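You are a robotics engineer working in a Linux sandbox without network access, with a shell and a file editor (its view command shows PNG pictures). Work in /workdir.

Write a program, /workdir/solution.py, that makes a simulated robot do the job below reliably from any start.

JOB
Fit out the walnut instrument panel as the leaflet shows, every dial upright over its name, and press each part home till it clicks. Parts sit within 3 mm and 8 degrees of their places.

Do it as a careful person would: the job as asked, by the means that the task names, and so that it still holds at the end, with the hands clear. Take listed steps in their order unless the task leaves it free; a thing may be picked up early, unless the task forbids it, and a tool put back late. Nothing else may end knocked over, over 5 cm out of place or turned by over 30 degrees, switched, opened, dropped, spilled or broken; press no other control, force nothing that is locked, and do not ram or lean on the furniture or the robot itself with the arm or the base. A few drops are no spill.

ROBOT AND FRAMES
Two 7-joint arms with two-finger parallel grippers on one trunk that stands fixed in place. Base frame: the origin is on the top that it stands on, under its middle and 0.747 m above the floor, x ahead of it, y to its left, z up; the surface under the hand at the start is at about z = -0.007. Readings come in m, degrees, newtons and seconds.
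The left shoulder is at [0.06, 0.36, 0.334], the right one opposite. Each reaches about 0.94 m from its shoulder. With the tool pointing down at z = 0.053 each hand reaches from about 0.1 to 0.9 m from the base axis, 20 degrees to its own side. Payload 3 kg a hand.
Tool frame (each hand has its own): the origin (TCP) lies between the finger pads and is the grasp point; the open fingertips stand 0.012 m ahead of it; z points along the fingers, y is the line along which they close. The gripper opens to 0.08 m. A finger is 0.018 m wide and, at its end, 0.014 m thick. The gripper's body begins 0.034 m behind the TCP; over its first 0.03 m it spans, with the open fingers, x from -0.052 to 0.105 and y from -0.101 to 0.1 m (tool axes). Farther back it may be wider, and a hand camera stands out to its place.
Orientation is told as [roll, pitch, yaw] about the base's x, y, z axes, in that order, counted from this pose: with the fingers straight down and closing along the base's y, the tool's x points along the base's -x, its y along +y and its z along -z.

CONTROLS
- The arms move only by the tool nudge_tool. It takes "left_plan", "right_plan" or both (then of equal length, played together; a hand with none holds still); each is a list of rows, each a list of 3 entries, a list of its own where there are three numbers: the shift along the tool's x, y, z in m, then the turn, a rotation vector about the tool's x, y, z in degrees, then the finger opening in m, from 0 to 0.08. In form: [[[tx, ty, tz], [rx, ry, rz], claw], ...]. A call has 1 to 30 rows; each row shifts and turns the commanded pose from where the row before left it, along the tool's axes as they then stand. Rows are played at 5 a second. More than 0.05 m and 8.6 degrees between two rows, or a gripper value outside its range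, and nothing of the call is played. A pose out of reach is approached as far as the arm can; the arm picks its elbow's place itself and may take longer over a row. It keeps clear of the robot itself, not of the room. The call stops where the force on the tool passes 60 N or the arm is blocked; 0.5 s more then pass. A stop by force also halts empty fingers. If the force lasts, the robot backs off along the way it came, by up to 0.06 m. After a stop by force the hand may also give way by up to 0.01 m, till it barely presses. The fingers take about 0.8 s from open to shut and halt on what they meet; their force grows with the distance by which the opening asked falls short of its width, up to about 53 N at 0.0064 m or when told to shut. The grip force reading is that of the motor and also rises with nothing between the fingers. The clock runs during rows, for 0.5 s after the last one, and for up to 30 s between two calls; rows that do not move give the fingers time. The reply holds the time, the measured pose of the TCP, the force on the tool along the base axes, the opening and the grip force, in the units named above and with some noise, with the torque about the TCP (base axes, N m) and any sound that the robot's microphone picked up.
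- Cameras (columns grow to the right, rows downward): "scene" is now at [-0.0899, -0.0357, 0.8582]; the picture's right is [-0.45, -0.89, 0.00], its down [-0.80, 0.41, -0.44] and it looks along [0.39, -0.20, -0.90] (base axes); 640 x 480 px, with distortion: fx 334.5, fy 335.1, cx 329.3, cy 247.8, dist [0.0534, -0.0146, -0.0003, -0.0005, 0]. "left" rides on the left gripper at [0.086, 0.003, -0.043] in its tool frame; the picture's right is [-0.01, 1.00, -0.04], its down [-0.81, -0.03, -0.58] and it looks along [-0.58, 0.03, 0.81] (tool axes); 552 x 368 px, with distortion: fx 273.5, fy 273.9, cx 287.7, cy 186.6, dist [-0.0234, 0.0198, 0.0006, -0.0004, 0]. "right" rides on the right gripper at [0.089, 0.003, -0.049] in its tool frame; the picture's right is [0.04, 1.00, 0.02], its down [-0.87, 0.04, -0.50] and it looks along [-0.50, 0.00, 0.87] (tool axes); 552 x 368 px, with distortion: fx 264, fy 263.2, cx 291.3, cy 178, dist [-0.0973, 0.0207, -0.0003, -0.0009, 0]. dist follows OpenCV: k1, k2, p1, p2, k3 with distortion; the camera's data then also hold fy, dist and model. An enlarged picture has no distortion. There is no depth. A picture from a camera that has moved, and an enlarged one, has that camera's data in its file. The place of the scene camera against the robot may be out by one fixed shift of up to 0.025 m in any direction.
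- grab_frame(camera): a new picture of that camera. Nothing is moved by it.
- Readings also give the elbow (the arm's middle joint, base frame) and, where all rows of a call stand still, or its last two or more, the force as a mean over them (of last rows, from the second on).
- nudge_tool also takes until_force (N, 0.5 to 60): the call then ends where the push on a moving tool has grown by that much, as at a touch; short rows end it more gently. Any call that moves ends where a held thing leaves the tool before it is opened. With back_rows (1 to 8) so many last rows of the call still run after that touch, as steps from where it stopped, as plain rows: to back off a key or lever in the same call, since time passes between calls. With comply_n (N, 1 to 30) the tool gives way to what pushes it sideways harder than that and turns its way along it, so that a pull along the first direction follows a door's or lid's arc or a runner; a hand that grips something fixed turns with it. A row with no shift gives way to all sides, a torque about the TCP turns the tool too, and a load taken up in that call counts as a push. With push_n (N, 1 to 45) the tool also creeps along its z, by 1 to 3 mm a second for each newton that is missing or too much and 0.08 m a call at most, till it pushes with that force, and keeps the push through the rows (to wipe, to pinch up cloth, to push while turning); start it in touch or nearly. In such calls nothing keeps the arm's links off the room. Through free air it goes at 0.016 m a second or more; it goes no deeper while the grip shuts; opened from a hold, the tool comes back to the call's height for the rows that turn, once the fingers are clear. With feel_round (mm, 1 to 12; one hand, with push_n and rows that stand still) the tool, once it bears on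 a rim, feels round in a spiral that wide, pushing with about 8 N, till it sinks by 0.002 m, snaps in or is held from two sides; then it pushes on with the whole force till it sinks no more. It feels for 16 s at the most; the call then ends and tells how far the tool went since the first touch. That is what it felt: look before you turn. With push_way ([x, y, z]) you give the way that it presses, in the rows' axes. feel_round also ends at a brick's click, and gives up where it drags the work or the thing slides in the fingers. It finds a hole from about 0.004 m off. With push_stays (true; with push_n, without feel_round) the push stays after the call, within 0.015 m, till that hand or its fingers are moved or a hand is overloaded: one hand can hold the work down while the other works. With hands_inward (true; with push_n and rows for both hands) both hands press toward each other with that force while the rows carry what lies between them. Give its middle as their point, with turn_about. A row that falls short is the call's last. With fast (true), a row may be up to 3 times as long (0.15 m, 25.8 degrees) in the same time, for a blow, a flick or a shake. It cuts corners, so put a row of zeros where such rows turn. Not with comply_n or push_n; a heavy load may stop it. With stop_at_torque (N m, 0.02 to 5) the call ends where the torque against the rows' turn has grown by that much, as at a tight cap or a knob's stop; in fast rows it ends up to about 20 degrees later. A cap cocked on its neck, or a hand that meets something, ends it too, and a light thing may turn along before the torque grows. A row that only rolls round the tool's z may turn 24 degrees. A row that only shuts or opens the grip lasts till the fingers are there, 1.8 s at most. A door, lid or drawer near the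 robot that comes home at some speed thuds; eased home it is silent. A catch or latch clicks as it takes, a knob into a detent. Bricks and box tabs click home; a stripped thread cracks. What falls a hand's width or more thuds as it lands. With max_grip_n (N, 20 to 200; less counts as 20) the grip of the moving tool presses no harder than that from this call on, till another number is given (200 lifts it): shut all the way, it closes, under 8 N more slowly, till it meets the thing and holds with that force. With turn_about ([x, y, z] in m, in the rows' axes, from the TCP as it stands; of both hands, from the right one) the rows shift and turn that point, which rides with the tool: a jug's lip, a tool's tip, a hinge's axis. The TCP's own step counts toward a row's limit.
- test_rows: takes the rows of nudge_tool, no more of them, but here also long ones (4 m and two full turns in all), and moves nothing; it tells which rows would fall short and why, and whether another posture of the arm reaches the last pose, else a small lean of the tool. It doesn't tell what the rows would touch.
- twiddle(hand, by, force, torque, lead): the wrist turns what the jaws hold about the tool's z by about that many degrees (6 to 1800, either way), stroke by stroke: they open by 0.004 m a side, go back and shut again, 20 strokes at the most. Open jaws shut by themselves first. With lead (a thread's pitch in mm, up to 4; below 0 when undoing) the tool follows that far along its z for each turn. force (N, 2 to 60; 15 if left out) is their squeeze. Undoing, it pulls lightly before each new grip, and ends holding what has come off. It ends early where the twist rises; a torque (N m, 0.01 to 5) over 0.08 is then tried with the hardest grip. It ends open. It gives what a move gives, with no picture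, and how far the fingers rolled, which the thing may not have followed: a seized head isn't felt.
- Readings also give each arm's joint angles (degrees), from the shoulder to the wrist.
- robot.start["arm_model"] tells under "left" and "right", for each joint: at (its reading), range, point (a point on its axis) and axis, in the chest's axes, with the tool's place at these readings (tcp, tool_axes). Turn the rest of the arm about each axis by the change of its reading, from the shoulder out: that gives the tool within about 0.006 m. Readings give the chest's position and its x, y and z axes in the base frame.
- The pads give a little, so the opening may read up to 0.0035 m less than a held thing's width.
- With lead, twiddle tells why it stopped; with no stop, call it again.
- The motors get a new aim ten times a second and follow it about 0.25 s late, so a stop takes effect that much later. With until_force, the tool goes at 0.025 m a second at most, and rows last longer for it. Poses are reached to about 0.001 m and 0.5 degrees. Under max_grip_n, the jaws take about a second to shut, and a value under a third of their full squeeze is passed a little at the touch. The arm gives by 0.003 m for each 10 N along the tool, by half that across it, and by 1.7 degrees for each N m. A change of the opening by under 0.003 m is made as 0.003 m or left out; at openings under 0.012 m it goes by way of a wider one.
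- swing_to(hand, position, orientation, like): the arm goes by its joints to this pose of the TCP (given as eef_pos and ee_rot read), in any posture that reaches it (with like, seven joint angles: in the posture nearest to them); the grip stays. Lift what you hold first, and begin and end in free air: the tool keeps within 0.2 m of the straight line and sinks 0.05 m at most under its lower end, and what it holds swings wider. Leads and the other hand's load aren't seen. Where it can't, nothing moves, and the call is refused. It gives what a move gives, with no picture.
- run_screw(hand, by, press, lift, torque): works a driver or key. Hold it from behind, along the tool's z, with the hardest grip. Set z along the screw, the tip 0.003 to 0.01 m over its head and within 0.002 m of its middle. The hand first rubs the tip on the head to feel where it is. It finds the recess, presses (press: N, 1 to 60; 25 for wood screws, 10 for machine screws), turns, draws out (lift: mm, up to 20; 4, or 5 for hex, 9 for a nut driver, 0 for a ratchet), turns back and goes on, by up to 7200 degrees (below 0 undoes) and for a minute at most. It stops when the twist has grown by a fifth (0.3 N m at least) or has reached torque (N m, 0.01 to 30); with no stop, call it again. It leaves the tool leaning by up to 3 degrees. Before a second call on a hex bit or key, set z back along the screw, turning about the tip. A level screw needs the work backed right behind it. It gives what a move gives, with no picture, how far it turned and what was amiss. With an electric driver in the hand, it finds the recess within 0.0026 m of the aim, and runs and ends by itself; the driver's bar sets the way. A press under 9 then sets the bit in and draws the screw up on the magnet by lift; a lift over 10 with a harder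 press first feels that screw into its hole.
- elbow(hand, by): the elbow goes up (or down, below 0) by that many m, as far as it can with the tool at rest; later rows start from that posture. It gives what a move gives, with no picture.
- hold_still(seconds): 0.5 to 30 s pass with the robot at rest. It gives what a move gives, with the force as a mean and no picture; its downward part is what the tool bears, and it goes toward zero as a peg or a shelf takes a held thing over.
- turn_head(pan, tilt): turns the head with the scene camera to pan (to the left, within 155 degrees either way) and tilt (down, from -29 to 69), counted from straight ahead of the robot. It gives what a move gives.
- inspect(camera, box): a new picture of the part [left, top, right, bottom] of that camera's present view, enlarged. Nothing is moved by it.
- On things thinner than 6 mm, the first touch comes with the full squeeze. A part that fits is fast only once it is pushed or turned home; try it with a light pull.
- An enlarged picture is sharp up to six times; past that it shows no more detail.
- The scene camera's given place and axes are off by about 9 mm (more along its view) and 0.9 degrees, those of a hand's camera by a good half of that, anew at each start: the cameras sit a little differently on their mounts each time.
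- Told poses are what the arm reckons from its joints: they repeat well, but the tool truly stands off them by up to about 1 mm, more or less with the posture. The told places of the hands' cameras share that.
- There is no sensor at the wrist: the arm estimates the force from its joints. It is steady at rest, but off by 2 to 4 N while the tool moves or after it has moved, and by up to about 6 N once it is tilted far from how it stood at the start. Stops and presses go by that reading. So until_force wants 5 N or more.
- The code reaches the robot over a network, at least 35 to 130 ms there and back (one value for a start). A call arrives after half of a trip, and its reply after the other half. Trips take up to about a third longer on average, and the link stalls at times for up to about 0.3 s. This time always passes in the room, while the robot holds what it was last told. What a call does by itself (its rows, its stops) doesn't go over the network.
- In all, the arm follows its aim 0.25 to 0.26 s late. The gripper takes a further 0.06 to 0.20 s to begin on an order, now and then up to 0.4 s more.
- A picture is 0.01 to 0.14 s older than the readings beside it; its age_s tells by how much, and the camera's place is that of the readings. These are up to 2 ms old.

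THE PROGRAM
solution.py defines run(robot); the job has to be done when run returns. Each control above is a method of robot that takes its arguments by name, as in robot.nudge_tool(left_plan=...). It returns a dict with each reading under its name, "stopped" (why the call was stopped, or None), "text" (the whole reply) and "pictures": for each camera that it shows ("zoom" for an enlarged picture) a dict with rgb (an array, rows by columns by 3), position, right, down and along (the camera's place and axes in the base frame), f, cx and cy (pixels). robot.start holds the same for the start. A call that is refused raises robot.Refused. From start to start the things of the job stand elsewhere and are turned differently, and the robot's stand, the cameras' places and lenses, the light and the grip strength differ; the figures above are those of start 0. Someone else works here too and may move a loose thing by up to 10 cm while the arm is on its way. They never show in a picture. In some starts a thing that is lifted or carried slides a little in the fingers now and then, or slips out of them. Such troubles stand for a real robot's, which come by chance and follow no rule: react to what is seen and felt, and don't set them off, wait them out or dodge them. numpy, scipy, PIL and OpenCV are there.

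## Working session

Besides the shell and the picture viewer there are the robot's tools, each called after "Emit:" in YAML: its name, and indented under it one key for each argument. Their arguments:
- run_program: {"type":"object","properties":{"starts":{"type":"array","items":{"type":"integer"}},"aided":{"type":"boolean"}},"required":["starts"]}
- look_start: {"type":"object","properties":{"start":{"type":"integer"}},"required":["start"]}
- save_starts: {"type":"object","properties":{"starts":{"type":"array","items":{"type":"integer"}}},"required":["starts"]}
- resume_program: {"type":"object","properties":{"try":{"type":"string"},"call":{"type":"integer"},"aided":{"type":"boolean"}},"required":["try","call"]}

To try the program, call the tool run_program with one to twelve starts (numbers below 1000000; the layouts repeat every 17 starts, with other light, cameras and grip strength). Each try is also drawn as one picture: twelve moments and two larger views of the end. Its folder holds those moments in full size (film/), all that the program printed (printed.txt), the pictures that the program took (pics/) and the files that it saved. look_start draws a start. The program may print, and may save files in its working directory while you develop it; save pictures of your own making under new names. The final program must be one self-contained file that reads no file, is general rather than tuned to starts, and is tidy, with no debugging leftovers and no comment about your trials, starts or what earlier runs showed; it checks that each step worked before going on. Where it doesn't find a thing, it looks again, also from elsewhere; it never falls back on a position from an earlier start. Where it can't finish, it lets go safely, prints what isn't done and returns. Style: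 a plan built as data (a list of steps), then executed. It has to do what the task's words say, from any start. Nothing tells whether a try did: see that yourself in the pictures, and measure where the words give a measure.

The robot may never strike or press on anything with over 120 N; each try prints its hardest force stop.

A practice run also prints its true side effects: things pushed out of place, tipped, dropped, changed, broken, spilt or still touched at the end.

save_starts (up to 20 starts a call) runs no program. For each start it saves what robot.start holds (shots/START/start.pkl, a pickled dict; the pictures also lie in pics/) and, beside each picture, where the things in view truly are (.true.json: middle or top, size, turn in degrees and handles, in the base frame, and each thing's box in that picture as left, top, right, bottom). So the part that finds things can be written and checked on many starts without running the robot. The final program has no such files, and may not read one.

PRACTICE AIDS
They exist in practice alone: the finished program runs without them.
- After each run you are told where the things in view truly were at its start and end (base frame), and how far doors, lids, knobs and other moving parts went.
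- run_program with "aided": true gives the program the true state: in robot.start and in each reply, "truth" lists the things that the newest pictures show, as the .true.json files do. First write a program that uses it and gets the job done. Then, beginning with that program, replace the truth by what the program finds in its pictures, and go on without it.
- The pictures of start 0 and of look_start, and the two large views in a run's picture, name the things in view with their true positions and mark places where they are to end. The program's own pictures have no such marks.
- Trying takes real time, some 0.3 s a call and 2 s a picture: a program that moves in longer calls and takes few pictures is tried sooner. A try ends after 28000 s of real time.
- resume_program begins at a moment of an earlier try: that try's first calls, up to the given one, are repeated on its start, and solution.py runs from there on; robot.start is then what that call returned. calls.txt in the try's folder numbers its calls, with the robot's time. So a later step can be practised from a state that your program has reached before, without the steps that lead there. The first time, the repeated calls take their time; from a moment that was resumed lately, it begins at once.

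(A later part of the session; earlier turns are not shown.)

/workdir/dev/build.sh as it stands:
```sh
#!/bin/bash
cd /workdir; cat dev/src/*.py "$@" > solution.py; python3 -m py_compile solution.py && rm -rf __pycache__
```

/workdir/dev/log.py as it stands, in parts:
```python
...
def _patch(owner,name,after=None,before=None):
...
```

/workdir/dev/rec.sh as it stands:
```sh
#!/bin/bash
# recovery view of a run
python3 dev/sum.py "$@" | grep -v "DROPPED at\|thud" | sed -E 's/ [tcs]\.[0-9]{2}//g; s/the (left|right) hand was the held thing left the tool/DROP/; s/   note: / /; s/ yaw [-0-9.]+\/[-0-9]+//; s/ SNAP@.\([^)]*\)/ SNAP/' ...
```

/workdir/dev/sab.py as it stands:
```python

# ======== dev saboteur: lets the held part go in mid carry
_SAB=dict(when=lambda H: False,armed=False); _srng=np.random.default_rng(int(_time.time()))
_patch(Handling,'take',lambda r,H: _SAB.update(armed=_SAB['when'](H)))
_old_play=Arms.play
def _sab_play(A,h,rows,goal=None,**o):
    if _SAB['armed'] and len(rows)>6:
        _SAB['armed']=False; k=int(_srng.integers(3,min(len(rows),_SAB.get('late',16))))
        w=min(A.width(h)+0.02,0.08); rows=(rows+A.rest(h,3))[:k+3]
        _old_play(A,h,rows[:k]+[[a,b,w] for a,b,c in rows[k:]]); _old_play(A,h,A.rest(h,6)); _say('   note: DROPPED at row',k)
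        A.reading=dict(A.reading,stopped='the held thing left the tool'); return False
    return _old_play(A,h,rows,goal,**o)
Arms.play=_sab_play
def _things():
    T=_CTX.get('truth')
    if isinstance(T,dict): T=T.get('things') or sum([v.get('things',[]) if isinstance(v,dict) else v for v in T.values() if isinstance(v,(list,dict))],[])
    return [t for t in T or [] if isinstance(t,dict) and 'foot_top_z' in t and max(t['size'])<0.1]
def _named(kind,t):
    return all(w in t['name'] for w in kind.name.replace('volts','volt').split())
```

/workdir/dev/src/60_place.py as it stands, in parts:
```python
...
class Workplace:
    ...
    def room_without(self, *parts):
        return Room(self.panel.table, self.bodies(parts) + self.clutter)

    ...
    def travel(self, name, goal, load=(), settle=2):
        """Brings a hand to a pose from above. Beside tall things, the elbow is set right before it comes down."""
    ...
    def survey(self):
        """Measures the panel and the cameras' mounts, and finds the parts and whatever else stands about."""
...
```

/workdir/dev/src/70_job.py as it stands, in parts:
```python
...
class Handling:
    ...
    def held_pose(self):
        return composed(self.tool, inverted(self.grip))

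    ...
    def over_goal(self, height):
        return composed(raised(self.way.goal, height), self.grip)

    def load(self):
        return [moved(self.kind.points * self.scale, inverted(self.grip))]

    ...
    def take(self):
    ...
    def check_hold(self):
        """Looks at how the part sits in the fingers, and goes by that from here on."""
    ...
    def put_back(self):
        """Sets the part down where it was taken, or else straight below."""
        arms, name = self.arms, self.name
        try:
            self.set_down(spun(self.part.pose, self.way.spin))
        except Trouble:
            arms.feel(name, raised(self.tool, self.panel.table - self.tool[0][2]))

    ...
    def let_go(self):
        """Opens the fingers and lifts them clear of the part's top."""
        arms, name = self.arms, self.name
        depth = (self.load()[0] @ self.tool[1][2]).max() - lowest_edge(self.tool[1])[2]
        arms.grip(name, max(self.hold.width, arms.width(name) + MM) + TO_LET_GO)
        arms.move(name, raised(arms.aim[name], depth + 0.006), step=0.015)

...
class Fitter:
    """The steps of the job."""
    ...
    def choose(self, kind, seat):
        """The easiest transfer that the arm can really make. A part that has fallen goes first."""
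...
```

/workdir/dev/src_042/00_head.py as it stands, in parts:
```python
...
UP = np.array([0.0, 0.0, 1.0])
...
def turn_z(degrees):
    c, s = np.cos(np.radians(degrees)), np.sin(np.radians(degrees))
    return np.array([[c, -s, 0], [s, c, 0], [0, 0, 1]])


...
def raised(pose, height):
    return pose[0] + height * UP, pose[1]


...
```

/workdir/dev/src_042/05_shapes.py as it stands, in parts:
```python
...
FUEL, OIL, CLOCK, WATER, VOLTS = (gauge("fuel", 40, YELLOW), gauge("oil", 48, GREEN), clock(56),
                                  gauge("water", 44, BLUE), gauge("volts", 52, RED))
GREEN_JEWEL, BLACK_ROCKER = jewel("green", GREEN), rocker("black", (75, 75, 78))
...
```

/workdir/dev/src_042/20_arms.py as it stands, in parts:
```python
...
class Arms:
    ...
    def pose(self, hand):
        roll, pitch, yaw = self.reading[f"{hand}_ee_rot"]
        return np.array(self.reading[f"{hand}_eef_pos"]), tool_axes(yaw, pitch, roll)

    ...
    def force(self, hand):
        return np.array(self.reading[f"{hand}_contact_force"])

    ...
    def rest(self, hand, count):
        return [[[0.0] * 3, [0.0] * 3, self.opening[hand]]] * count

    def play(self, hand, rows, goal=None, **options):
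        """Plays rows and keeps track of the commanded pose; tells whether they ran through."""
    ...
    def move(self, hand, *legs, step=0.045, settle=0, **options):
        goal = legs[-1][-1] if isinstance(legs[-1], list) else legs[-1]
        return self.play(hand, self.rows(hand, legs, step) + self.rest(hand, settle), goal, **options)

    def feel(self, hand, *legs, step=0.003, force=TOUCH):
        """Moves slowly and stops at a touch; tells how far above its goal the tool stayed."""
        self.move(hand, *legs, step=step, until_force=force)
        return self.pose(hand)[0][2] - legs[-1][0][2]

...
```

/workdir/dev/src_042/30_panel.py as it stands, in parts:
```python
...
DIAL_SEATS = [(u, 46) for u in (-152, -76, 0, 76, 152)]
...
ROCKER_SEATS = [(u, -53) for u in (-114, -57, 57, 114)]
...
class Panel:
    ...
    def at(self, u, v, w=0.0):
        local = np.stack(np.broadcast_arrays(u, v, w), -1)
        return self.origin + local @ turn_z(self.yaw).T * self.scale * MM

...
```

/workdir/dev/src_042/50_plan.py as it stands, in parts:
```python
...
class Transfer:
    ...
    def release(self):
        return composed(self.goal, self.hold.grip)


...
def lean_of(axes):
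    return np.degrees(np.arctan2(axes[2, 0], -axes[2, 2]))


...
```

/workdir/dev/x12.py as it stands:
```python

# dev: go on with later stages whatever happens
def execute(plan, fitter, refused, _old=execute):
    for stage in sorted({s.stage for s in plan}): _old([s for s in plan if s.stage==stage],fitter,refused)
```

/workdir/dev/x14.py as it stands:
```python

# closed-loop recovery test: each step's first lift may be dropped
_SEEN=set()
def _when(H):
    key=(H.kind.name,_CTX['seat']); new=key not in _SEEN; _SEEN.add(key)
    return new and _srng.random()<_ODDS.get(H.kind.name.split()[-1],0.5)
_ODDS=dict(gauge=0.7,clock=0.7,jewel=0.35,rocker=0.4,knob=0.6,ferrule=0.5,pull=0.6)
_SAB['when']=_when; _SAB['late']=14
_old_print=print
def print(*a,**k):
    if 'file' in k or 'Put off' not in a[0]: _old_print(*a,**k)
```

```bash
cd /workdir; echo "_CTX['cap']=5000" >> dev/x14.py; dev/build.sh dev/log.py dev/x12.py dev/sab.py dev/x14.py
```

```text
(no output)
```

Emit:
run_program:
  starts: [61]
  aided: true

```text
start 61: the program crashed; ended at 206 s after 114 calls; force stops 0; side effects: none; picture: runs/046_start61/film.png
truly, at the start (base frame, m): cream choke pull middle [0.572, 0.07, 0.022], turned 1.0 degrees; fuel gauge middle [0.35, 0.193, 0.011], turned -88.0 degrees; oil gauge middle [0.192, 0.155, 0.014], turned -123.0 degrees; dash clock middle [0.214, 0.078, 0.018], turned -101.0 degrees; water gauge middle [0.312, 0.079, 0.012], turned -105.0 degrees; volt gauge middle [0.465, 0.101, 0.016], turned -50.0 degrees; green warning jewel middle [0.214, -0.532, 0.015], turned -105.0 degrees; red warning jewel middle [0.189, -0.481, 0.015], turned 81.0 degrees; blue warning jewel middle [0.203, -0.573, 0.015], turned -105.0 degrees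; yellow warning jewel middle [0.178, -0.522, 0.015], turned -105.0 degrees; orange warning jewel middle [0.167, -0.563, 0.015], turned -156.0 degrees; green warning jewel middle [0.226, -0.491, 0.015], turned 53.0 degrees; black dash rocker middle [0.374, -0.462, 0.007], turned -110.0 degrees; red dash rocker middle [0.352, -0.561, 0.007], turned -48.0 degrees; black dash rocker middle [0.384, -0.614, 0.007], turned -85.0 degrees; black dash rocker middle [0.435, -0.508, 0.007], turned -98.0 degrees
truly, at the end (base frame, m): cream choke pull middle [0.572, 0.07, 0.022], turned 1.0 degrees; fuel gauge middle [0.425, 0.105, 0.011], turned -135.0 degrees; oil gauge middle [0.192, 0.155, 0.014], turned -123.0 degrees; dash clock middle [0.214, 0.078, 0.018], turned -101.0 degrees; water gauge middle [0.31, 0.077, 0.012], turned -106.0 degrees; volt gauge middle [0.475, 0.1, 0.016], turned -44.0 degrees; green warning jewel middle [0.214, -0.532, 0.015], turned -105.0 degrees; red warning jewel middle [0.189, -0.481, 0.015], turned 81.0 degrees; blue warning jewel middle [0.203, -0.573, 0.015], turned -105.0 degrees; yellow warning jewel middle [0.178, -0.522, 0.015], turned -105.0 degrees; orange warning jewel middle [0.167, -0.563, 0.015], turned -156.0 degrees; green warning jewel middle [0.226, -0.491, 0.015], turned 53.0 degrees; black dash rocker middle [0.374, -0.462, 0.007], turned -110.0 degrees; red dash rocker middle [0.352, -0.561, 0.007], turned -48.0 degrees; black dash rocker middle [0.384, -0.614, 0.007], turned -85.0 degrees; black dash rocker middle [0.435, -0.508, 0.007], turned -98.0 degrees
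Traceback (most recent call last):
  File "solution.py", line 2194, in run
    execute(plan, fitter, robot.Refused)
    ~~~~~~~^^^^^^^^^^^^^^^^^^^^^^^^^^^^^
  File "solution.py", line 2286, in execute
    for stage in sorted({s.stage for s in plan}): _old([s for s in plan if s.stage==stage],fitter,refused)
                                                  ~~~~^^^^^^^^^^^^^^^^^^^^^^^^^^^^^^^^^^^^^^^^^^^^^^^^^^^^
  File "solution.py", line 2184, in execute
    step.action(fitter, *step.arguments)
    ~~~~~~~~~~~^^^^^^^^^^^^^^^^^^^^^^^^^
  File "solution.py", line 2142, in fit
    self.place.search(kind)
    ~~~~~~~~~~~~~~~~~^^^^^^
  File "solution.py", line 1800, in search
    self.look_round(kind, leads.pop(0))
    ~~~~~~~~~~~~~~~^^^^^^^^^^^^^^^^^^^^
  File "solution.py", line 2211, in new
    r=old(*a,**k)
  File "solution.py", line 1828, in look_round
    if self.examine(guess):
       ~~~~~~~~~~~~^^^^^^^
  File "solution.py", line 2212, in new
    if after: after(r,*a,**k)
              ~~~~~^^^^^^^^^^
  File "solution.py", line 2277, in _examine
    if _EX: pickle.dump(dict(kind=g.kind.name,guess=g.pose,views=[v.__dict__ for v in _EX[0][1]],found=W.loose[-1].pose if r else None),_X); _X.flush()
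            ~~~~~~~~~~~^^^^^^^^^^^^^^^^^^^^^^^^^^^^^^^^^^^^^^^^^^^^^^^^^^^^^^^^^^^^^^^^^^^^^^^^^^^^^^^^^^^^^^^^^^^^^^^^^^^^^^^^^^^^^^^^^^^^
_pickle.PicklingError: Can't pickle <class '<run_path>.Room'>: import of module '<run_path>' failed
```

```bash
cd /workdir; dev/rec.sh 46
```

```text
# runs/046_start61
cal {'left': 177, 'right': 148} [306.6 -206.1 58.2] -83.70 0.9452
fuel -152 L c0.6 g45/0
   !! DROP
 examine fuel gauge [424 103 11] 180 -> FOUND 180 0.42/180 0.41/180 0.40/180 0.40/180 TRUE fuel gauge d[1 2 18] tilt 180
```

```bash
cd /workdir && sed -i "s|views=\[v.__dict__ for v in _EX\[0\]\[1\]\]|views=[dict(v.__dict__,room=None) for v in _EX[0][1]]|" dev/log.py && cat >> dev/log.py <<'EOF'
_patch(None,'plain_share',lambda r,*a: _EX.append(((_EX[-1][0][0],.75*r+.25*_EX[-1][0][1]),_EX.pop()[1])))
EOF
dev/build.sh dev/log.py dev/x12.py dev/sab.py dev/x14.py
```

```text
(no output)
```

Emit:
run_program:
  starts: [61,62]
  aided: true

```text
start 61: the program ran to its end; ended at 1737 s after 792 calls; force stops 1, the hardest at 90 N; side effects: none; picture: runs/047_start61/film.png
truly, at the start (base frame, m): cream choke pull middle [0.572, 0.07, 0.022], turned 1.0 degrees; fuel gauge middle [0.35, 0.193, 0.011], turned -88.0 degrees; oil gauge middle [0.192, 0.155, 0.014], turned -123.0 degrees; dash clock middle [0.214, 0.078, 0.018], turned -101.0 degrees; water gauge middle [0.312, 0.079, 0.012], turned -105.0 degrees; volt gauge middle [0.465, 0.101, 0.016], turned -50.0 degrees; green warning jewel middle [0.214, -0.532, 0.015], turned -105.0 degrees; red warning jewel middle [0.189, -0.481, 0.015], turned 81.0 degrees; blue warning jewel middle [0.203, -0.573, 0.015], turned -105.0 degrees; yellow warning jewel middle [0.178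, -0.522, 0.015], turned -105.0 degrees; orange warning jewel middle [0.167, -0.563, 0.015], turned -156.0 degrees; green warning jewel middle [0.226, -0.491, 0.015], turned 53.0 degrees; black dash rocker middle [0.374, -0.462, 0.007], turned -110.0 degrees; red dash rocker middle [0.352, -0.561, 0.007], turned -48.0 degrees; black dash rocker middle [0.384, -0.614, 0.007], turned -85.0 degrees; black dash rocker middle [0.435, -0.508, 0.007], turned -98.0 degrees
truly, at the end (base frame, m): cream choke pull middle [0.419, -0.026, 0.002], turned -147.0 degrees; fuel gauge middle [0.333, -0.058, 0.048], turned -83.0 degrees; oil gauge middle [0.341, -0.13, 0.045], turned -83.0 degrees; dash clock middle [0.349, -0.201, 0.041], turned -82.0 degrees; water gauge middle [0.357, -0.272, 0.047], turned -82.0 degrees; volt gauge middle [0.365, -0.344, 0.043], turned -83.0 degrees; green warning jewel middle [0.318, -0.385, 0.055], turned -65.0 degrees; red warning jewel middle [0.287, -0.1, 0.055], turned 141.0 degrees; blue warning jewel middle [0.295, -0.171, 0.055], turned -60.0 degrees; yellow warning jewel middle [0.303, -0.242, 0.055], turned -59.0 degrees; orange warning jewel middle [0.31, -0.314, 0.055], turned -122.0 degrees; green warning jewel middle [0.279, -0.028, 0.055], turned 54.0 degrees; black dash rocker middle [0.268, -0.318, 0.055], turned -84.0 degrees; red dash rocker middle [0.25, -0.158, 0.055], turned -83.0 degrees; black dash rocker middle [0.262, -0.265, 0.055], turned -84.0 degrees; black dash rocker middle [0.245, -0.104, 0.055], turned -83.0 degrees
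solution.py:2212: UserWarning: Gimbal lock detected. Setting third angle to zero since it is not possible to uniquely determine all angles.
  if after: after(r,*a,**k)
Not done: fit the choke ferrule in seat 1 of its row.
Not done: fit the choke pull in seat 1 of its row.

start 62: the program ran to its end; ended at 2535 s after 1143 calls; force stops 1, the hardest at 72 N; side effects: none; picture: runs/047_start62/film.png
truly, at the start (base frame, m): cream choke pull middle [0.611, -0.031, 0.028], turned 34.0 degrees; fuel gauge middle [0.467, 0.027, 0.016], turned -49.0 degrees; oil gauge middle [0.42, 0.126, 0.02], turned -85.0 degrees; dash clock middle [0.205, 0.01, 0.024], turned -76.0 degrees; water gauge middle [0.253, 0.088, 0.018], turned -112.0 degrees; volt gauge middle [0.382, 0.003, 0.022], turned -52.0 degrees; green warning jewel middle [0.226, -0.659, 0.021], turned 173.0 degrees; red warning jewel middle [0.179, -0.609, 0.021], turned -158.0 degrees; blue warning jewel middle [0.169, -0.648, 0.021], turned -178.0 degrees; yellow warning jewel middle [0.252, -0.694, 0.021], turned 79.0 degrees; orange warning jewel middle [0.195, -0.682, 0.021], turned -74.0 degrees; green warning jewel middle [0.221, -0.717, 0.021], turned -152.0 degrees; black dash rocker middle [0.337, -0.57, 0.013], turned -109.0 degrees; red dash rocker middle [0.418, -0.572, 0.013], turned -102.0 degrees; black dash rocker middle [0.403, -0.698, 0.013], turned -109.0 degrees; black dash rocker middle [0.48, -0.59, 0.013], turned -78.0 degrees
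truly, at the end (base frame, m): cream choke pull middle [0.275, -0.286, 0.065], turned 71.0 degrees; fuel gauge middle [0.37, -0.14, 0.055], turned -91.0 degrees; oil gauge middle [0.37, -0.213, 0.051], turned -89.0 degrees; dash clock middle [0.37, -0.286, 0.047], turned -88.0 degrees; water gauge middle [0.37, -0.36, 0.053], turned -89.0 degrees; volt gauge middle [0.37, -0.433, 0.049], turned -90.0 degrees; green warning jewel middle [0.318, -0.469, 0.061], turned 176.0 degrees; red warning jewel middle [0.318, -0.177, 0.061], turned -84.0 degrees; blue warning jewel middle [0.318, -0.25, 0.061], turned -60.0 degrees; yellow warning jewel middle [0.318, -0.323, 0.061], turned 124.0 degrees; orange warning jewel middle [0.318, -0.396, 0.061], turned -98.0 degrees; green warning jewel middle [0.318, -0.104, 0.061], turned -153.0 degrees; black dash rocker middle [0.275, -0.396, 0.061], turned 90.0 degrees; red dash rocker middle [0.275, -0.232, 0.061], turned 90.0 degrees; black dash rocker middle [0.275, -0.342, 0.061], turned -90.0 degrees; black dash rocker middle [0.274, -0.177, 0.061], turned -90.0 degrees
```

```bash
cd /workdir; dev/rec.sh 47 | sed -E 's/( 0\.[0-9]+\/[0-9]+)( 0\.[0-9]+\/[0-9]+)+/\1/' | grep -v "no hand can\|^[a-z ]* -\?[0-9]* [LR] c[0-9.]* g[-0-9/]*\( !c[-0-9.]*\)\? SNAP$"
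```

```text
# runs/047_start61
cal {'left': 175, 'right': 145} [306.5 -206.1 57.9] -83.71 0.9445
fuel -152 L c0.6 g45/0
   !! DROP
 examine fuel gauge [436 6 17] 84 -> FOUND 82 0.62/82 TRUE fuel gauge d[-0 -0 40] tilt 81 looked, missing []
fuel -152 R RELAY c22.2 g0/90/-180
 tilt 82 -> 84, lean 8 -> 6 to [309 220 19]
 examine fuel gauge [289 220 17] 84 -> FOUND 80 0.64/80 TRUE fuel gauge d[-1 -2 39] tilt 80
fuel -152 R RELAY c4.3 g180/62
 tilt 80 -> 0, lean -18 -> 62 to [450 240 29]
 examine fuel gauge [450 240 9] 0 -> FOUND 0 0.70/0 TRUE fuel gauge d[-1 1 20] tilt 0
oil -76 R c0.4 g-165/0
   !! DROP
 examine water gauge [313 79 11] 0 -> FOUND 0 0.85/0 TRUE water gauge d[-11 6 22] tilt 0
 examine oil gauge [196 141 13] 0 -> FOUND 0 0.77/0 TRUE oil gauge d[-1 -0 24] tilt 0 looked, missing []
clock 0 R c1.1 g180/8
   !! DROP
 examine clock [277 -48 83] 0 -> FOUND 0 0.85/0 TRUE dash clock d[-1 -0 28] tilt 0 looked, missing []
water 76 L c0.1 g30/0
   !! DROP
 examine water gauge [312 -20 77] 0 -> FOUND 23 0.66/23 TRUE water gauge d[3 -6 41] tilt 22 looked, missing []
water 76 L RELAY c2.8 g165/22
 tilt 23 -> 0, lean -0 -> 22 to [250 120 33] !s1.7
 examine water gauge [250 120 11] 0 -> FOUND 0 0.83/0 TRUE water gauge d[-1 1 22] tilt 0
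volts 152 R c1.6 g135/16
   !! DROP
 examine volts gauge [440 -69 14] 0 -> FOUND 0 0.83/0 TRUE volt gauge d[-1 -0 27] tilt 0 looked, missing []
green jewel -190 R c4.8 g0/40 [0.2 -0.1 -0.3][0 -2.3 0] SNAP
yellow jewel 38 R c5.3 g0/45 !c17.5
   *check_hold 1042.6 r n2 [303.8 -242.1 75.4] [-9 45 -1]  F[2 -2 1] w15.1/50 {'push_n': 8.0, 'feel_round': 2, 'push_way': [-0.703394702810504, 0.0037
orange jewel 114 R c3.2 g0/40
   !! DROP
 examine orange jewel [201 -534 14] 0 -> FOUND 0 0.85/0 TRUE green warning jewel d[14 2 17] tilt 0 looked, missing []
black rocker -114 R c1.0 g90/8 [-0.9 -0.2 -3.5][0 -0.2 0] !c13.9
   *check_hold 1220.8 r n2 [245.7 -104.2 71.4] [7 7 -0]  F[-0 0 -2] w20.9/50 {'push_n': 8.0, 'feel_round': 2, 'push_way': [-0.14090123193758264, -8.67
red rocker -57 R c3.1 g90/23 !c9.9
   *check_hold 1253.2 r n2 [251.4 -157.4 73.0] [6 23 -0]  F[-0 -3 13] w20.9/50 {'push_n': 8.0, 'feel_round': 2, 'push_way': [-0.3891239501402063, -0.0
black rocker 57 R RELAY c5.5 g0/0 !s1.4
black rocker 114 R RELAY c9.2 g34/-14
 examine black rocker [470 -560 6] 0 -> FOUND 0 0.86/0 TRUE black dash rocker d[-0 1 17] tilt 0
black rocker 114 R c3.8 g90/38 !c9.7
   *check_hold 1415.0 r n2 [268.5 -318.6 73.1] [6 38 0]  F[1 -1 -0] w21.2/51 {'push_n': 8.0, 'feel_round': 2, 'push_way': [-0.6115270401858314, -0.004
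ferrule 0 L c0.6 g0/0
   !! DROP
 examine choke ferrule [427 -66 24] 0 -> FOUND 180 0.80/180 looked, missing []
pull 0 L c0.6 g0/0
   !! DROP
 examine choke pull [502 -202 20] 0 -> no 0.09/0
 examine choke pull [421 -24 -1] 78 -> FOUND 92 0.86/92 looked, missing []
knob -174 R c1.0 g0/0 [-0.6 0.1 1.3][0 0 0]
   !! DROP
 examine knob [469 -598 -1] 0 -> FOUND 0 0.77/0 looked, missing []
knob -174 R c0.6 g0/0 [-0.6 -0.1 -2.5][0 -0.1 0] SNAP
knob 174 R RELAY c8.8 g0/0
knob 174 R c3.8 g0/40 [1.3 -0.2 0][0 0 0] [1.3 -0.2 0][0 0 0] SNAP
# runs/047_start62
cal {'left': 166, 'right': 129} [325.7 -286.9 64.1] -89.90 0.9633
oil -76 L c0.8 g0/0
   !! DROP
 examine oil gauge [532 11 20] 180 -> FOUND 180 0.58/180 TRUE oil gauge d[2 3 23] tilt 180 looked, missing []
oil -76 R RELAY c28.0 g-75/-62/-180
 tilt 180 -> 105, lean 62 -> -13 to [501 -719 23] [-2.0 -0.3 0][0 0 0] [-2.0 -0.3 0][0 0 0]
 examine oil gauge [490 -699 29] 105 -> FOUND 81 0.70/81 TRUE oil gauge d[-8 6 31] tilt 81
oil -76 R RELAY c4.9 g180/50
 tilt 81 -> 0, lean -31 -> 50 to [330 160 42] [-1.5 3.2 0][0 0 0]
 examine oil gauge [330 160 18] 0 -> FOUND 0 0.78/0 TRUE oil gauge d[-0 -0 25] tilt 0
oil -76 R c0.4 g150/0
   *insert 410.7 r n24 [333.2 126.9 69.1] [130 0 -0] e[-36.5 340.7 -50.4] F[1 -1 -0] w0.0/24  stopped in row 5 (right hand): the held thing left the t
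   !! the right hand was stopped in row 5 (right hand): the held thing left the tool
 examine oil gauge [332 163 18] 0 -> FOUND 0 0.77/0 TRUE oil gauge d[-0 0 25] tilt 0 looked, missing []
water 76 R c1.3 g150/16
   !! DROP
 examine water gauge [278 -2 17] 0 -> FOUND 0 0.83/0 TRUE water gauge d[0 0 22] tilt 0 looked, missing []
green jewel -190 R c1.1 g0/0
   *take 708.4 r n13 [234.5 -654.1 156.7] [2 1 -0] e[8.5 4.8 -1.8] F[1 -1 -0] w28.9/0   {'right hand out of reach, approached as far as the arm can': 
   *take 710.2 r n5 [234.6 -655.3 156.8] [2 1 -0] e[8.6 3.6 -1.7] F[1 -0 -0] w28.9/0   {'right hand out of reach, approached as far as the arm can': '
   !! the right hand cannot reach that far
   *back_off 733.8 r n21 [227.5 -669.6 189.9] [-115 3 0] e[8.1 0.5 13.7] F[0 0 -1] w79.4/0   {'right hand out of reach, approached as far as the arm c
   *back_off 735.8 r n6 [225.5 -670.7 191.3] [-118 2 -0] e[6.1 -0.6 15.1] F[0 -0 -2] w79.4/0   {'right hand out of reach, approached as far as the arm
   !! the right hand cannot reach that far
 examine green jewel [226 -659 20] 0 -> FOUND 0 0.82/0 TRUE green warning jewel d[0 0 17] tilt 0 looked, missing []
blue jewel -38 R c1.9 g0/16
   !! DROP
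 examine blue jewel [318 -550 20] 0 -> FOUND 82 0.80/82 TRUE blue warning jewel d[13 -3 -2] tilt 81 looked, missing []
blue jewel -38 R RELAY c37.2 g-98/-21/85
 tilt 82 -> 82, lean -10 -> -10 to [414 84 7]
   !! the blue jewel is not where it was
 examine blue jewel [321 -550 20] 0 -> FOUND 81 0.78/81 TRUE blue warning jewel d[10 -3 -2] tilt 81 looked, missing []
blue jewel -38 R RELAY c39.4 g60/30/-98
 tilt 81 -> 81, lean 30 -> 30 to [414 83 7]
 examine blue jewel [431 80 4] 81 -> FOUND 80 0.88/80 TRUE blue warning jewel d[11 3 14] tilt 80
blue jewel -38 L RELAY c20.6 g180/86
 tilt 80 -> 80, lean 6 -> 6 to [262 74 7]
   *set_down 1007.2 l n12 [273.5 65.0 53.8] [-60 6 -0] e[6.0 0.6 -1.7] F[1 -0 1] w0.0/25  stopped in row 11 (left hand): the held thing left the tool;
   !! the left hand was stopped in row 11 (left hand): the held thing left the tool
 examine blue jewel [309 66 20] 0 -> FOUND 80 0.82/80 TRUE blue warning jewel d[6 -9 -2] tilt 79 looked, missing []
blue jewel -38 R RELAY c5.5 g-0/-30
 tilt 80 -> 5, lean 50 -> -25 to [429 81 29]
 examine blue jewel [430 80 12] 5 -> FOUND 0 0.94/0 TRUE blue warning jewel d[1 -1 18] tilt 0
orange jewel 114 R c2.1 g0/23
   !! DROP
 examine black rocker [337 -570 11] 0 -> FOUND 0 0.80/0 TRUE black dash rocker d[-1 -12 18] tilt 0
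 examine orange jewel [245 -617 20] 0 -> FOUND 0 0.93/0 TRUE orange warning jewel d[1 -0 10] tilt 0 looked, missing []
black rocker -114 R c1.7 g90/23
   !! DROP
 examine red rocker [417 -573 11] 0 -> FOUND 0 0.87/0 TRUE red dash rocker d[1 1 18] tilt 0
 examine black rocker [498 -615 7] 83 -> FOUND 82 0.73/82 TRUE black dash rocker d[0 -2 13] tilt 82 looked, missing []
black rocker -114 R RELAY c23.0 g180/82
 tilt 82 -> 83, lean -0 -> -1 to [430 64 9] !s15.9
 examine black rocker [430 81 7] 83 -> FOUND 82 0.75/82 TRUE black dash rocker d[-1 -4 13] tilt 82
black rocker -114 L RELAY c6.5 g-0/-34
 tilt 82 -> 8, lean 48 -> -26 to [268 59 29]
 examine black rocker [270 60 12] 8 -> FOUND 0 0.86/0 TRUE black dash rocker d[4 2 17] tilt 0
red rocker -57 R c2.5 g90/30
   !! DROP
 examine black rocker [336 -582 12] 0 -> FOUND 0 0.81/0 TRUE black dash rocker d[0 -0 17] tilt 0
 examine red rocker [486 -642 7] 83 -> FOUND 87 0.76/86 TRUE red dash rocker d[1 1 13] tilt 82 looked, missing []
red rocker -57 R RELAY c20.5 g-0/-86
 tilt 87 -> 83, lean 1 -> -3 to [284 68 9]
 examine red rocker [269 60 7] 83 -> FOUND 84 0.76/84 TRUE red dash rocker d[1 0 13] tilt 82
red rocker -57 R RELAY c5.0 g180/58
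 tilt 84 -> 0, lean -26 -> 58 to [270 60 28]
 examine red rocker [270 60 11] 0 -> FOUND 0 0.90/0 TRUE red dash rocker d[1 -1 18] tilt 0
black rocker 114 R RELAY c6.2 g0/0
   *set_down 2001.4 r n11 [341.7 -595.2 50.8] [74 0 -0] e[-48.3 105.3 15.4] F[1 0 1] w0.0/25  stopped in row 5 (right hand): the held thing left the t
   !! the right hand was stopped in row 5 (right hand): the held thing left the tool
 examine black rocker [339 -621 11] 0 -> FOUND 82 0.68/82 TRUE black dash rocker d[-5 -6 9] tilt 82 looked, missing []
black rocker 114 R RELAY c6.5 g180/62
 tilt 82 -> 4, lean -20 -> 58 to [269 59 28] !s1.4
 examine black rocker [270 60 12] 4 -> FOUND 0 0.83/0 TRUE black dash rocker d[1 -0 17] tilt 0
pull 0 L c9.4 g0/-30 [-0.7 -3.3 0][0 0 0]
knob -174 R c1.2 g0/8 [2.0 -1.6 0][0 0 0] [2.0 -1.6 0][0 0 0]
   !! DROP
 examine knob [531 -687 4] 0 -> FOUND 0 0.82/0 TRUE fluted dash knob d[-0 -1 10] tilt 0 looked, missing []
knob 174 R c5.7 g0/45 [0.2 0.1 1.7][0 0 0]
   !! DROP
 examine knob [485 -501 8] 90 -> FOUND 85 0.86/85 TRUE fluted dash knob d[-1 1 18] tilt 85 looked, missing []
knob 174 R RELAY c35.4 g-91/10/85
 tilt 85 -> 85, lean -0 -> -0 to [265 67 10] !s1.3
 examine knob [270 60 9] 85 -> FOUND 86 0.73/86 TRUE fluted dash knob d[-0 -1 17] tilt 85
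knob 174 R RELAY c5.2 g0/-30
 tilt 86 -> 20, lean 56 -> -10 to [449 -617 16]
 examine knob [450 -620 8] 20 -> FOUND 0 0.83/0 TRUE fluted dash knob d[-0 0 6] tilt 0
```

```bash
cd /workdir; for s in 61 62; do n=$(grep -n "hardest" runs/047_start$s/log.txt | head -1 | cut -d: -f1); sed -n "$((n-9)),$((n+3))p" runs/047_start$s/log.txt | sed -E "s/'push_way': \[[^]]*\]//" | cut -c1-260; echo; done
```

```text
sed: invalid option -- '9'
Usage: sed [OPTION]... {script-only-if-no-other-script} [input-file]...

  -n, --quiet, --silent
                 suppress automatic printing of pattern space
      --debug
                 annotate program execution
  -e script, --expression=script
                 add the script to the commands to be executed
  -f script-file, --file=script-file
                 add the contents of script-file to the commands to be executed
  --follow-symlinks
                 follow symlinks when processing in place
  -i[SUFFIX], --in-place[=SUFFIX]
                 edit files in place (makes backup if SUFFIX supplied)
  -l N, --line-length=N
                 specify the desired line-wrap length for the 'l' command
  --posix
                 disable all GNU extensions.
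  -E, -r, --regexp-extended
                 use extended regular expressions in the script
                 (for portability use POSIX -E).
  -s, --separate
                 consider files as separate rather than as a single,
                 continuous long stream.
      --sandbox
                 operate in sandbox mode (disable e/r/w commands).
  -u, --unbuffered
                 load minimal amounts of data from the input files and flush
                 the output buffers more often
  -z, --null-data
                 separate lines by NUL characters
      --help     display this help and exit
      --version  output version information and exit

If no -e, --expression, -f, or --file option is given, then the first
non-option argument is taken as the sed script to interpret.  All
remaining arguments are names of input files; if no input files are
specified, then the standard input is read.

GNU sed home page: <https://www.gnu.org/software/sed/>.
General help using GNU software: <https://www.gnu.org/gethelp/>.
sed: invalid option -- '9'
Usage: sed [OPTION]... {script-only-if-no-other-script} [input-file]...

  -n, --quiet, --silent
                 suppress automatic printing of pattern space
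      --debug
                 annotate program execution
  -e script, --expression=script
                 add the script to the commands to be executed
  -f script-file, --file=script-file
                 add the contents of script-file to the commands to be executed
  --follow-symlinks
                 follow symlinks when processing in place
  -i[SUFFIX], --in-place[=SUFFIX]
                 edit files in place (makes backup if SUFFIX supplied)
  -l N, --line-length=N
                 specify the desired line-wrap length for the 'l' command
  --posix
                 disable all GNU extensions.
  -E, -r, --regexp-extended
                 use extended regular expressions in the script
                 (for portability use POSIX -E).
  -s, --separate
                 consider files as separate rather than as a single,
                 continuous long stream.
      --sandbox
                 operate in sandbox mode (disable e/r/w commands).
  -u, --unbuffered
                 load minimal amounts of data from the input files and flush
                 the output buffers more often
  -z, --null-data
                 separate lines by NUL characters
      --help     display this help and exit
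      --version  output version information and exit

If no -e, --expression, -f, or --file option is given, then the first
non-option argument is taken as the sed script to interpret.  All
remaining arguments are names of input files; if no input files are
specified, then the standard input is read.

GNU sed home page: <https://www.gnu.org/software/sed/>.
General help using GNU software: <https://www.gnu.org/gethelp/>.
```

```bash
cd /workdir && grep -n "limit" runs/047_start6*/log.txt | sed -E "s/'push_way': \[[^]]*\]//" | cut -c1-330; echo; grep -h "feel_round" runs/04[1357]_start*/log.txt | sed -E "s/'push_way': \[[^]]*\]//; s/'push_n': 8.0, //" | cut -c1-300 | sed -E 's/^ +[0-9.]+ //' | head -30
```

```text
runs/047_start61/log.txt:668:   1220.8 r n2 [245.7 -104.2 71.4] [7 7 -0]  F[-0 0 -2] w20.9/50 {'push_n': 8.0, 'feel_round': 2, } stopped in row 2 (right hand): the force on the tool passed its limit at 90 N (the readings are from after the {'the right tool went since the first touch': [-0.0011, -0.0003, -0.0144]}
runs/047_start62/log.txt:351:   660.8 r n3 [368.9 -354.8 87.2] [-45 7 0] e[3.9 -0.5 3.3] F[-1 -2 10] w36.5/0  stopped in row 3 (right hand): the force on the tool passed its limit at 72 N (the readings are from after the {'heard': 'snap'}

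r n2 [279.2 -29.2 73.8] [-54 40 0]  F[2 -1 -4] w15.0/52 {'feel_round': 2, } stopped in row 2 (right hand): it sank and bears again, or is held from two sides; the commanded pose is now t {'the right tool went since the first touch': [-0.0001, -0.0005, -0.0008], 'heard': 'snap'}
r n2 [317.4 -103.2 77.3] [105 0 0]  F[0 1 1] w15.6/22 {'feel_round': 2, } stopped in row 2 (right hand): it sank and bears again, or is held from two sides; the commanded pose is now t {'the right tool went since the first touch': [-0.001, 0.0, -0.0182], 'heard': 'snap'}
r n2 [317.9 -176.7 79.1] [-15 23 -1]  F[0 -0 -0] w15.6/22 {'feel_round': 2, } stopped in row 2 (right hand): it sank and bears again, or is held from two sides; the commanded pose is now t {'the right tool went since the first touch': [0.0002, -0.0002, -0.0007], 'heard': 'snap'}
l n2 [275.5 -286.7 89.3] [-135 -26 1]  F[-0 3 2] w20.2/22 {'feel_round': 2, } stopped in row 2 (left hand): it sank and bears again, or is held from two sides; the commanded pose is now th {'the left tool went since the first touch': [0.0008, -0.0008, -0.0307]}
r n2 [272.8 -51.5 86.2] [92 29 -0]  F[-1 -0 -0] w36.4/57 {'feel_round': 2, } stopped in row 2 (right hand): it sank and bears again, or is held from two sides; the commanded pose is now t {'the right tool went since the first touch': [-0.0003, 0.0, 0.0001]}
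r n2 [296.9 -60.3 75.8] [-13 0 -0]  F[1 1 1] w16.8/41 {'feel_round': 2, } stopped in row 2 (right hand): it sank and bears again, or is held from two sides; the commanded pose is now t {'the right tool went since the first touch': [0.0002, -0.0004, -0.0007], 'heard': 'snap'}
r n2 [299.6 -139.1 77.3] [-13 8 -0]  F[1 1 -0] w16.8/41 {'feel_round': 2, } stopped in row 2 (right hand): it sank and bears again, or is held from two sides; the commanded pose is now t {'the right tool went since the first touch': [-0.0009, 0.0001, -0.0192], 'heard': 'snap'}
r n2 [250.0 -62.1 75.1] [2 0 -0]  F[1 1 0] w23.8/41 {'feel_round': 2, } stopped in row 2 (right hand): it sank and bears again, or is held from two sides; the commanded pose is now t {'the right tool went since the first touch': [0.0001, -0.0003, -0.0102]}
r n2 [255.5 -238.4 77.9] [92 40 -0]  F[2 -0 -0] w35.1/41 {'feel_round': 2, } stopped in row 2 (right hand): it sank and bears again, or is held from two sides; the commanded pose is now t {'the right tool went since the first touch': [-0.0008, 0.0007, 0.0001]}
r n2 [257.6 -296.7 77.9] [2 37 -0]  F[0 -1 -1] w23.8/41 {'feel_round': 2, } stopped in row 2 (right hand): it sank and bears again, or is held from two sides; the commanded pose is now t {'the right tool went since the first touch': [-0.0001, 0.0006, 0.0]}
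l n2 [253.5 -179.9 87.6] [-58 0 -1]  F[-1 3 2] w21.5/41 {'feel_round': 2, } stopped in row 2 (left hand): it sank and bears again, or is held from two sides; the commanded pose is now th {'the left tool went since the first touch': [-0.0003, -0.0004, -0.0329]}
r n2 [262.8 -358.8 81.5] [17 45 0]  F[1 -0 -1] w25.7/41 {'feel_round': 2, } stopped in row 2 (right hand): it sank and bears again, or is held from two sides; the commanded pose is now t {'the right tool went since the first touch': [0.0017, 0.0009, -0.0104], 'heard': 'snap'}
r n2 [328.1 -65.0 85.5] [-8 23 -0]  F[-0 -1 0] w15.6/66 {'feel_round': 2, } stopped in row 2 (right hand): it sank and bears again, or is held from two sides; the commanded pose is now t {'the right tool went since the first touch': [-0.0004, 0.0002, -0.0175]}
r n2 [336.3 -140.8 86.0] [7 30 0]  F[0 0 1] w15.6/67 {'feel_round': 2, } stopped in row 2 (right hand): it sank and bears again, or is held from two sides; the commanded pose is now t {'the right tool went since the first touch': [-0.0001, -0.0006, 0.0002]}
r n2 [288.7 -127.3 80.8] [7 7 0]  F[0 -1 1] w21.8/67 {'feel_round': 2, } stopped in row 2 (right hand): it sank and bears again, or is held from two sides; the commanded pose is now t {'the right tool went since the first touch': [-0.0007, -0.0008, -0.0111]}
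r n2 [291.8 28.5 86.2] [-12 8 1]  F[1 1 0] w17.4/45 {'feel_round': 2, } stopped in row 2 (right hand): it sank and bears again, or is held from two sides; the commanded pose is now t {'the right tool went since the first touch': [-0.0001, -0.0009, 0.0002]}
r n2 [294.3 -52.2 88.6] [2 30 -0]  F[2 1 -1] w17.4/44 {'feel_round': 2, } stopped in row 2 (right hand): it sank and bears again, or is held from two sides; the commanded pose is now t {'the right tool went since the first touch': [0.0005, -0.0002, -0.0188]}
r n2 [256.3 -300.4 85.6] [2 40 0]  F[2 2 1] w24.8/46 {'feel_round': 2, } stopped in row 2 (right hand): it sank and bears again, or is held from two sides; the commanded pose is now t {'the right tool went since the first touch': [0.0002, -0.0007, 0.0]}
r n2 [243.6 9.8 89.8] [3 0 0]  F[1 0 2] w27.0/45 {'feel_round': 2, } stopped in row 2 (right hand): it sank and bears again, or is held from two sides; the commanded pose is now t {'the right tool went since the first touch': [0.0001, -0.0008, 0.0001]}
r n2 [281.3 -412.8 88.6] [-33 45 -1]  F[-1 -2 -2] w16.6/30 {'feel_round': 2, } stopped in row 2 (right hand): it sank and bears again, or is held from two sides; the commanded pose is now t {'the right tool went since the first touch': [0.0004, 0.0006, 0.0001]}
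l n2 [242.5 -156.2 83.7] [178 0 0]  F[-1 -0 -0] w22.9/30 {'feel_round': 2, } stopped in row 2 (left hand): it sank and bears again, or is held from two sides; the commanded pose is now th {'the left tool went since the first touch': [-0.0005, -0.0004, -0.0115]}
r n2 [237.1 -332.8 85.9] [-2 46 1]  F[2 -2 -1] w23.8/30 {'feel_round': 2, } stopped in row 2 (right hand): it sank and bears again, or is held from two sides; the commanded pose is now t {'the right tool went since the first touch': [-0.0001, -0.0002, 0.0001]}
r n2 [303.2 -95.3 87.2] [-61 8 1]  F[8 7 -5] w17.0/66 {'feel_round': 2, }  {'the right tool went since the first touch': [-0.0011, -0.0015, -0.0166]}
r n2 [301.8 -175.6 86.1] [-1 23 -0]  F[1 -2 4] w17.5/66 {'feel_round': 2, } stopped in row 2 (right hand): it sank and bears again, or is held from two sides; the commanded pose is now t {'the right tool went since the first touch': [-0.0003, 0.0004, -0.0188]}
r n2 [301.7 -258.1 88.4] [-1 35 -0]  F[1 -1 5] w17.0/66 {'feel_round': 2, } stopped in row 2 (right hand): it sank and bears again, or is held from two sides; the commanded pose is now t {'the right tool went since the first touch': [-0.0002, 0.0004, -0.0193]}
r n2 [299.7 -340.1 86.9] [-1 30 0]  F[1 -1 4] w17.0/66 {'feel_round': 2, } stopped in row 2 (right hand): it sank and bears again, or is held from two sides; the commanded pose is now t {'the right tool went since the first touch': [-0.0003, 0.0006, -0.0189]}
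r n2 [298.9 -422.7 86.3] [-1 30 -0]  F[0 -0 4] w17.5/66 {'feel_round': 2, } stopped in row 2 (right hand): it sank and bears again, or is held from two sides; the commanded pose is now t {'the right tool went since the first touch': [-0.0005, 0.0003, -0.019]}
r n2 [253.2 -152.3 83.1] [89 16 -0]  F[1 -2 2] w36.7/66 {'feel_round': 2, } stopped in row 2 (right hand): it sank and bears again, or is held from two sides; the commanded pose is now t {'the right tool went since the first touch': [0.0002, 0.002, -0.0132]}
r n2 [249.4 -404.4 90.0] [-1 45 0]  F[0 -1 4] w27.0/66 {'feel_round': 2, } stopped in row 2 (right hand): it sank and bears again, or is held from two sides; the commanded pose is now t {'the right tool went since the first touch': [0.0001, 0.0006, -0.0082]}
r n2 [261.0 -82.7 72.4] [4 0 0]  F[1 2 2] w21.0/54 {'feel_round': 2, } stopped in row 2 (right hand): it sank and bears again, or is held from two sides; the commanded pose is now t {'the right tool went since the first touch': [0.0008, 0.0001, 0.0]}
```

```bash
cd /workdir && sed -n 332,353p runs/047_start62/log.txt | cut -c1-170; grep -h "limit" runs/04[1235]_start*/log.txt | sed -E "s/'push_way': \[[^]]*\]//; s/stopped in.*limit at//; s/\(the readings are from after the//" | cut -c1-200; cat dev/resume.py; awk '/^def run\(robot\)/{n++} n>=2' runs/030_start2/solution.py | head -40 | cut -c1-200
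```

```text
   elbow off 0.16 [-118.3   28.3  102.7  166.1  -42.4   35.8   70.7]
  check_hold
   measure check_hold [0.3 -0.0 0.0] [-0.0 0.1 -0.0] share 0.79 TRUE water gauge d[-0 1 -0] yaw -90.0/-90 tilt 0
   measure check_hold [0.3 -0.0 0.0] [-0.0 0.1 0.0] share 0.79 TRUE water gauge d[-0 1 -0] yaw -90.0/-90 tilt 0
   643.4 r n3 [369.7 -359.6 106.0] [-45 8 -0] e[-0.1 0.0 -0.7] F[0 -2 -1] w54.3/32   
   647.0 r n15 [370.1 -359.2 78.7] [-45 8 0] e[0.3 0.4 0.3] F[0 -2 -2] w54.3/32 {'until_force': 8.0}  
  let_go
   647.9 r n1 [370.1 -359.5 78.0] [-45 8 0] e[0.2 -0.1 -0.6] F[0 -1 -1] w61.6/0   
   649.0 r n3 [369.7 -359.3 102.9] [-45 8 -0] e[-0.3 0.2 -0.3] F[0 -0 -2] w61.6/0   
  set_upright
   651.0 r n7 [370.1 -360.3 171.4] [-45 8 0] e[-0.0 -0.3 0.3] F[0 -0 -1] w61.6/0   
   elbow off 0.13 [-140.1   30.2  130.2  166.6  -25.9   43.3   60.8]
   measure set_upright [0.2 0.2 -0.4] [-0.0 -0.0 0.0] share 0.78 TRUE water gauge d[-0 1 0] yaw -90.0/-90 tilt 0
   dial turn 0.0 agreement 0.68
  press
   653.5 r n1 [370.4 -360.1 171.2] [-45 8 -0] e[0.0 0.0 -0.1] F[-0 -1 -1] w36.5/0   
   654.8 r n4 [364.8 -354.4 111.8] [-45 8 -0] e[-0.2 0.5 -0.1] F[0 -0 -1] w36.5/0   
   658.3 r n16 [365.1 -354.1 88.4] [-45 8 -0] e[0.1 0.8 5.5] F[1 -1 1] w36.5/0 {'until_force': 8.0} stopped in row 15 (right hand): TOUCH 
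   659.5 r n3 [366.8 -354.8 88.1] [-45 8 -0] e[1.5 -0.6 3.9] F[-9 2 29] w36.5/0   
   660.8 r n3 [368.9 -354.8 87.2] [-45 7 0] e[3.9 -0.5 3.3] F[-1 -2 10] w36.5/0  stopped in row 3 (right hand): the force on the tool passed its limit at 72 N (the readin
   661.9 r n3 [369.0 -355.4 108.7] [-45 8 -0] e[-1.5 -0.3 -0.9] F[-1 -1 -2] w36.5/0   
== volts gauge (152, 46) right direct cost 1.9 grip [150 16 0] spin 0 from [382 3 46] width 55.9
   665.5 r n3 [260.9 -81.8 85.5] [4 -0 0] e[0.0 0.9 3.6] F[2 -1 1] w0.0/0   60 N  {'heard': 'snap'}
   953.3 r n3 [267.8 -193.0 99.9] [64 22 0] e[0.5 1.4 5.2] F[2 1 -0] w0.0/0   60 N  
   392.3 l n3 [284.2 344.1 97.4] [-3 41 -1] e[-3.5 -0.0 1.4] F[0 -1 1] w0.0/0   61 N  
   404.2 l n3 [284.4 344.1 93.8] [-4 40 -2] e[2.3 0.2 3.0] F[1 -1 -1] w0.0/0   61 N  
   731.8 l n2 [226.9 78.9 88.5] [-2 8 -0]  F[1 -1 0] w24.7/32 {'push_n': 8.0, 'feel_round': 2, }  60 N  {'the left tool went since the first touch': [0.0001, 0.0004, -0.0118]}
   834.8 l n3 [258.7 181.5 101.9] [-62 22 0] e[0.7 -2.1 4.2] F[-2 0 10] w0.0/0   60 N  
   625.2 r n2 [272.0 -125.1 79.3] [1 8 -0]  F[0 1 -1] w24.1/38 {'push_n': 8.0, 'feel_round': 2, }  60 N  

# ======== dev resume helper
KINDS={k.name:k for ks in LAID_OUT.values() for k in ks}
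def restored(robot,folder,fitted=True):
    d=pickle.load(open(f'/workdir/runs/{folder}/survey.pkl','rb'))
    robot=_Spy(robot); robot.start=dict(robot._r.start,arm_model=d['start']['arm_model'],pictures={h:robot.grab_frame(camera=h)['pictures'][h] for h in HANDS})
    F=Fitter(robot); W=F.place
    W.panel=Panel(**d['panel']); F.arms.mount.update(d['mounts']); W.fixtures=d['fixtures']
    W.loose=[Part(KINDS[n],p) for n,p in d['loose']]
    if fitted:
        W.loose=[]
        for kinds,seats in LEAFLET:
            for k,s in zip(kinds,seats): W.fitted[k,s]=Part(k,seat_pose(k,s,W.panel))
    W.room=W.room_without()
    return F,W,F.armsawk: fatal: cannot open file `runs/030_start2/solution.py' for reading: No such file or directory
```

```bash
cd /workdir && cat > dev/x15.py <<'EOF'

# feel_round: how gentle may the push be?
def run(robot):
    F=Fitter(robot); F.survey(); W,A=F.place,F.arms; P=W.panel
    for kind,seat in ((BLACK_ROCKER,ROCKER_SEATS[1]),(FUEL,DIAL_SEATS[1])):
        H=F.choose(kind,seat); H.take(); W.room=W.room_without(H.part); h=H.name
        rim=P.at(*seat,kind.length)[2]; depth=rim-H.way.goal[0][2]
        for push in (3,5,8):
            o=''
            for a in range(0,360,45):
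                W.travel(h,H.over_goal(depth+0.018),H.load()); H.check_hold()
                off=turn_z(a)[:,0]*(0.0017 if kind is BLACK_ROCKER else 0.0025); p,ax=H.over_goal(0)
                A.move(h,raised((p+off,ax),depth+0.006),step=0.008); A.feel(h,(np.r_[(p+off)[:2],H.way.release[0][2]],ax),step=0.002)
                if H.held_pose[0][2]>rim-0.005:
                    t=A.reading['time']; f=A.force(h)[2]
                    A.play(h,A.rest(h,2),push_n=push,feel_round=3,push_way=(-UP@A.aim[h][1]).tolist())
                    s=A.reading['stopped'] or ''
                    o+=' [%.0fN %.1fs %.0fmm %s]'%(f,A.reading['time']-t,(rim-H.held_pose[0][2])*1000,s.split('limit at')[1][:4] if 'limit at' in s else '' if 'it sank' in s else s[30:60])
                else: o+=' in'
                A.move(h,raised(A.pose(h),rim-H.held_pose[0][2]+0.006),step=0.008)
            print(kind.name,h,'lean %.0f'%lean_of(ax),push,o)
        H.put_back(); H.let_go(); W.room=W.room_without()
EOF
dev/build.sh dev/log.py dev/x15.py
```

```text
(no output)
```

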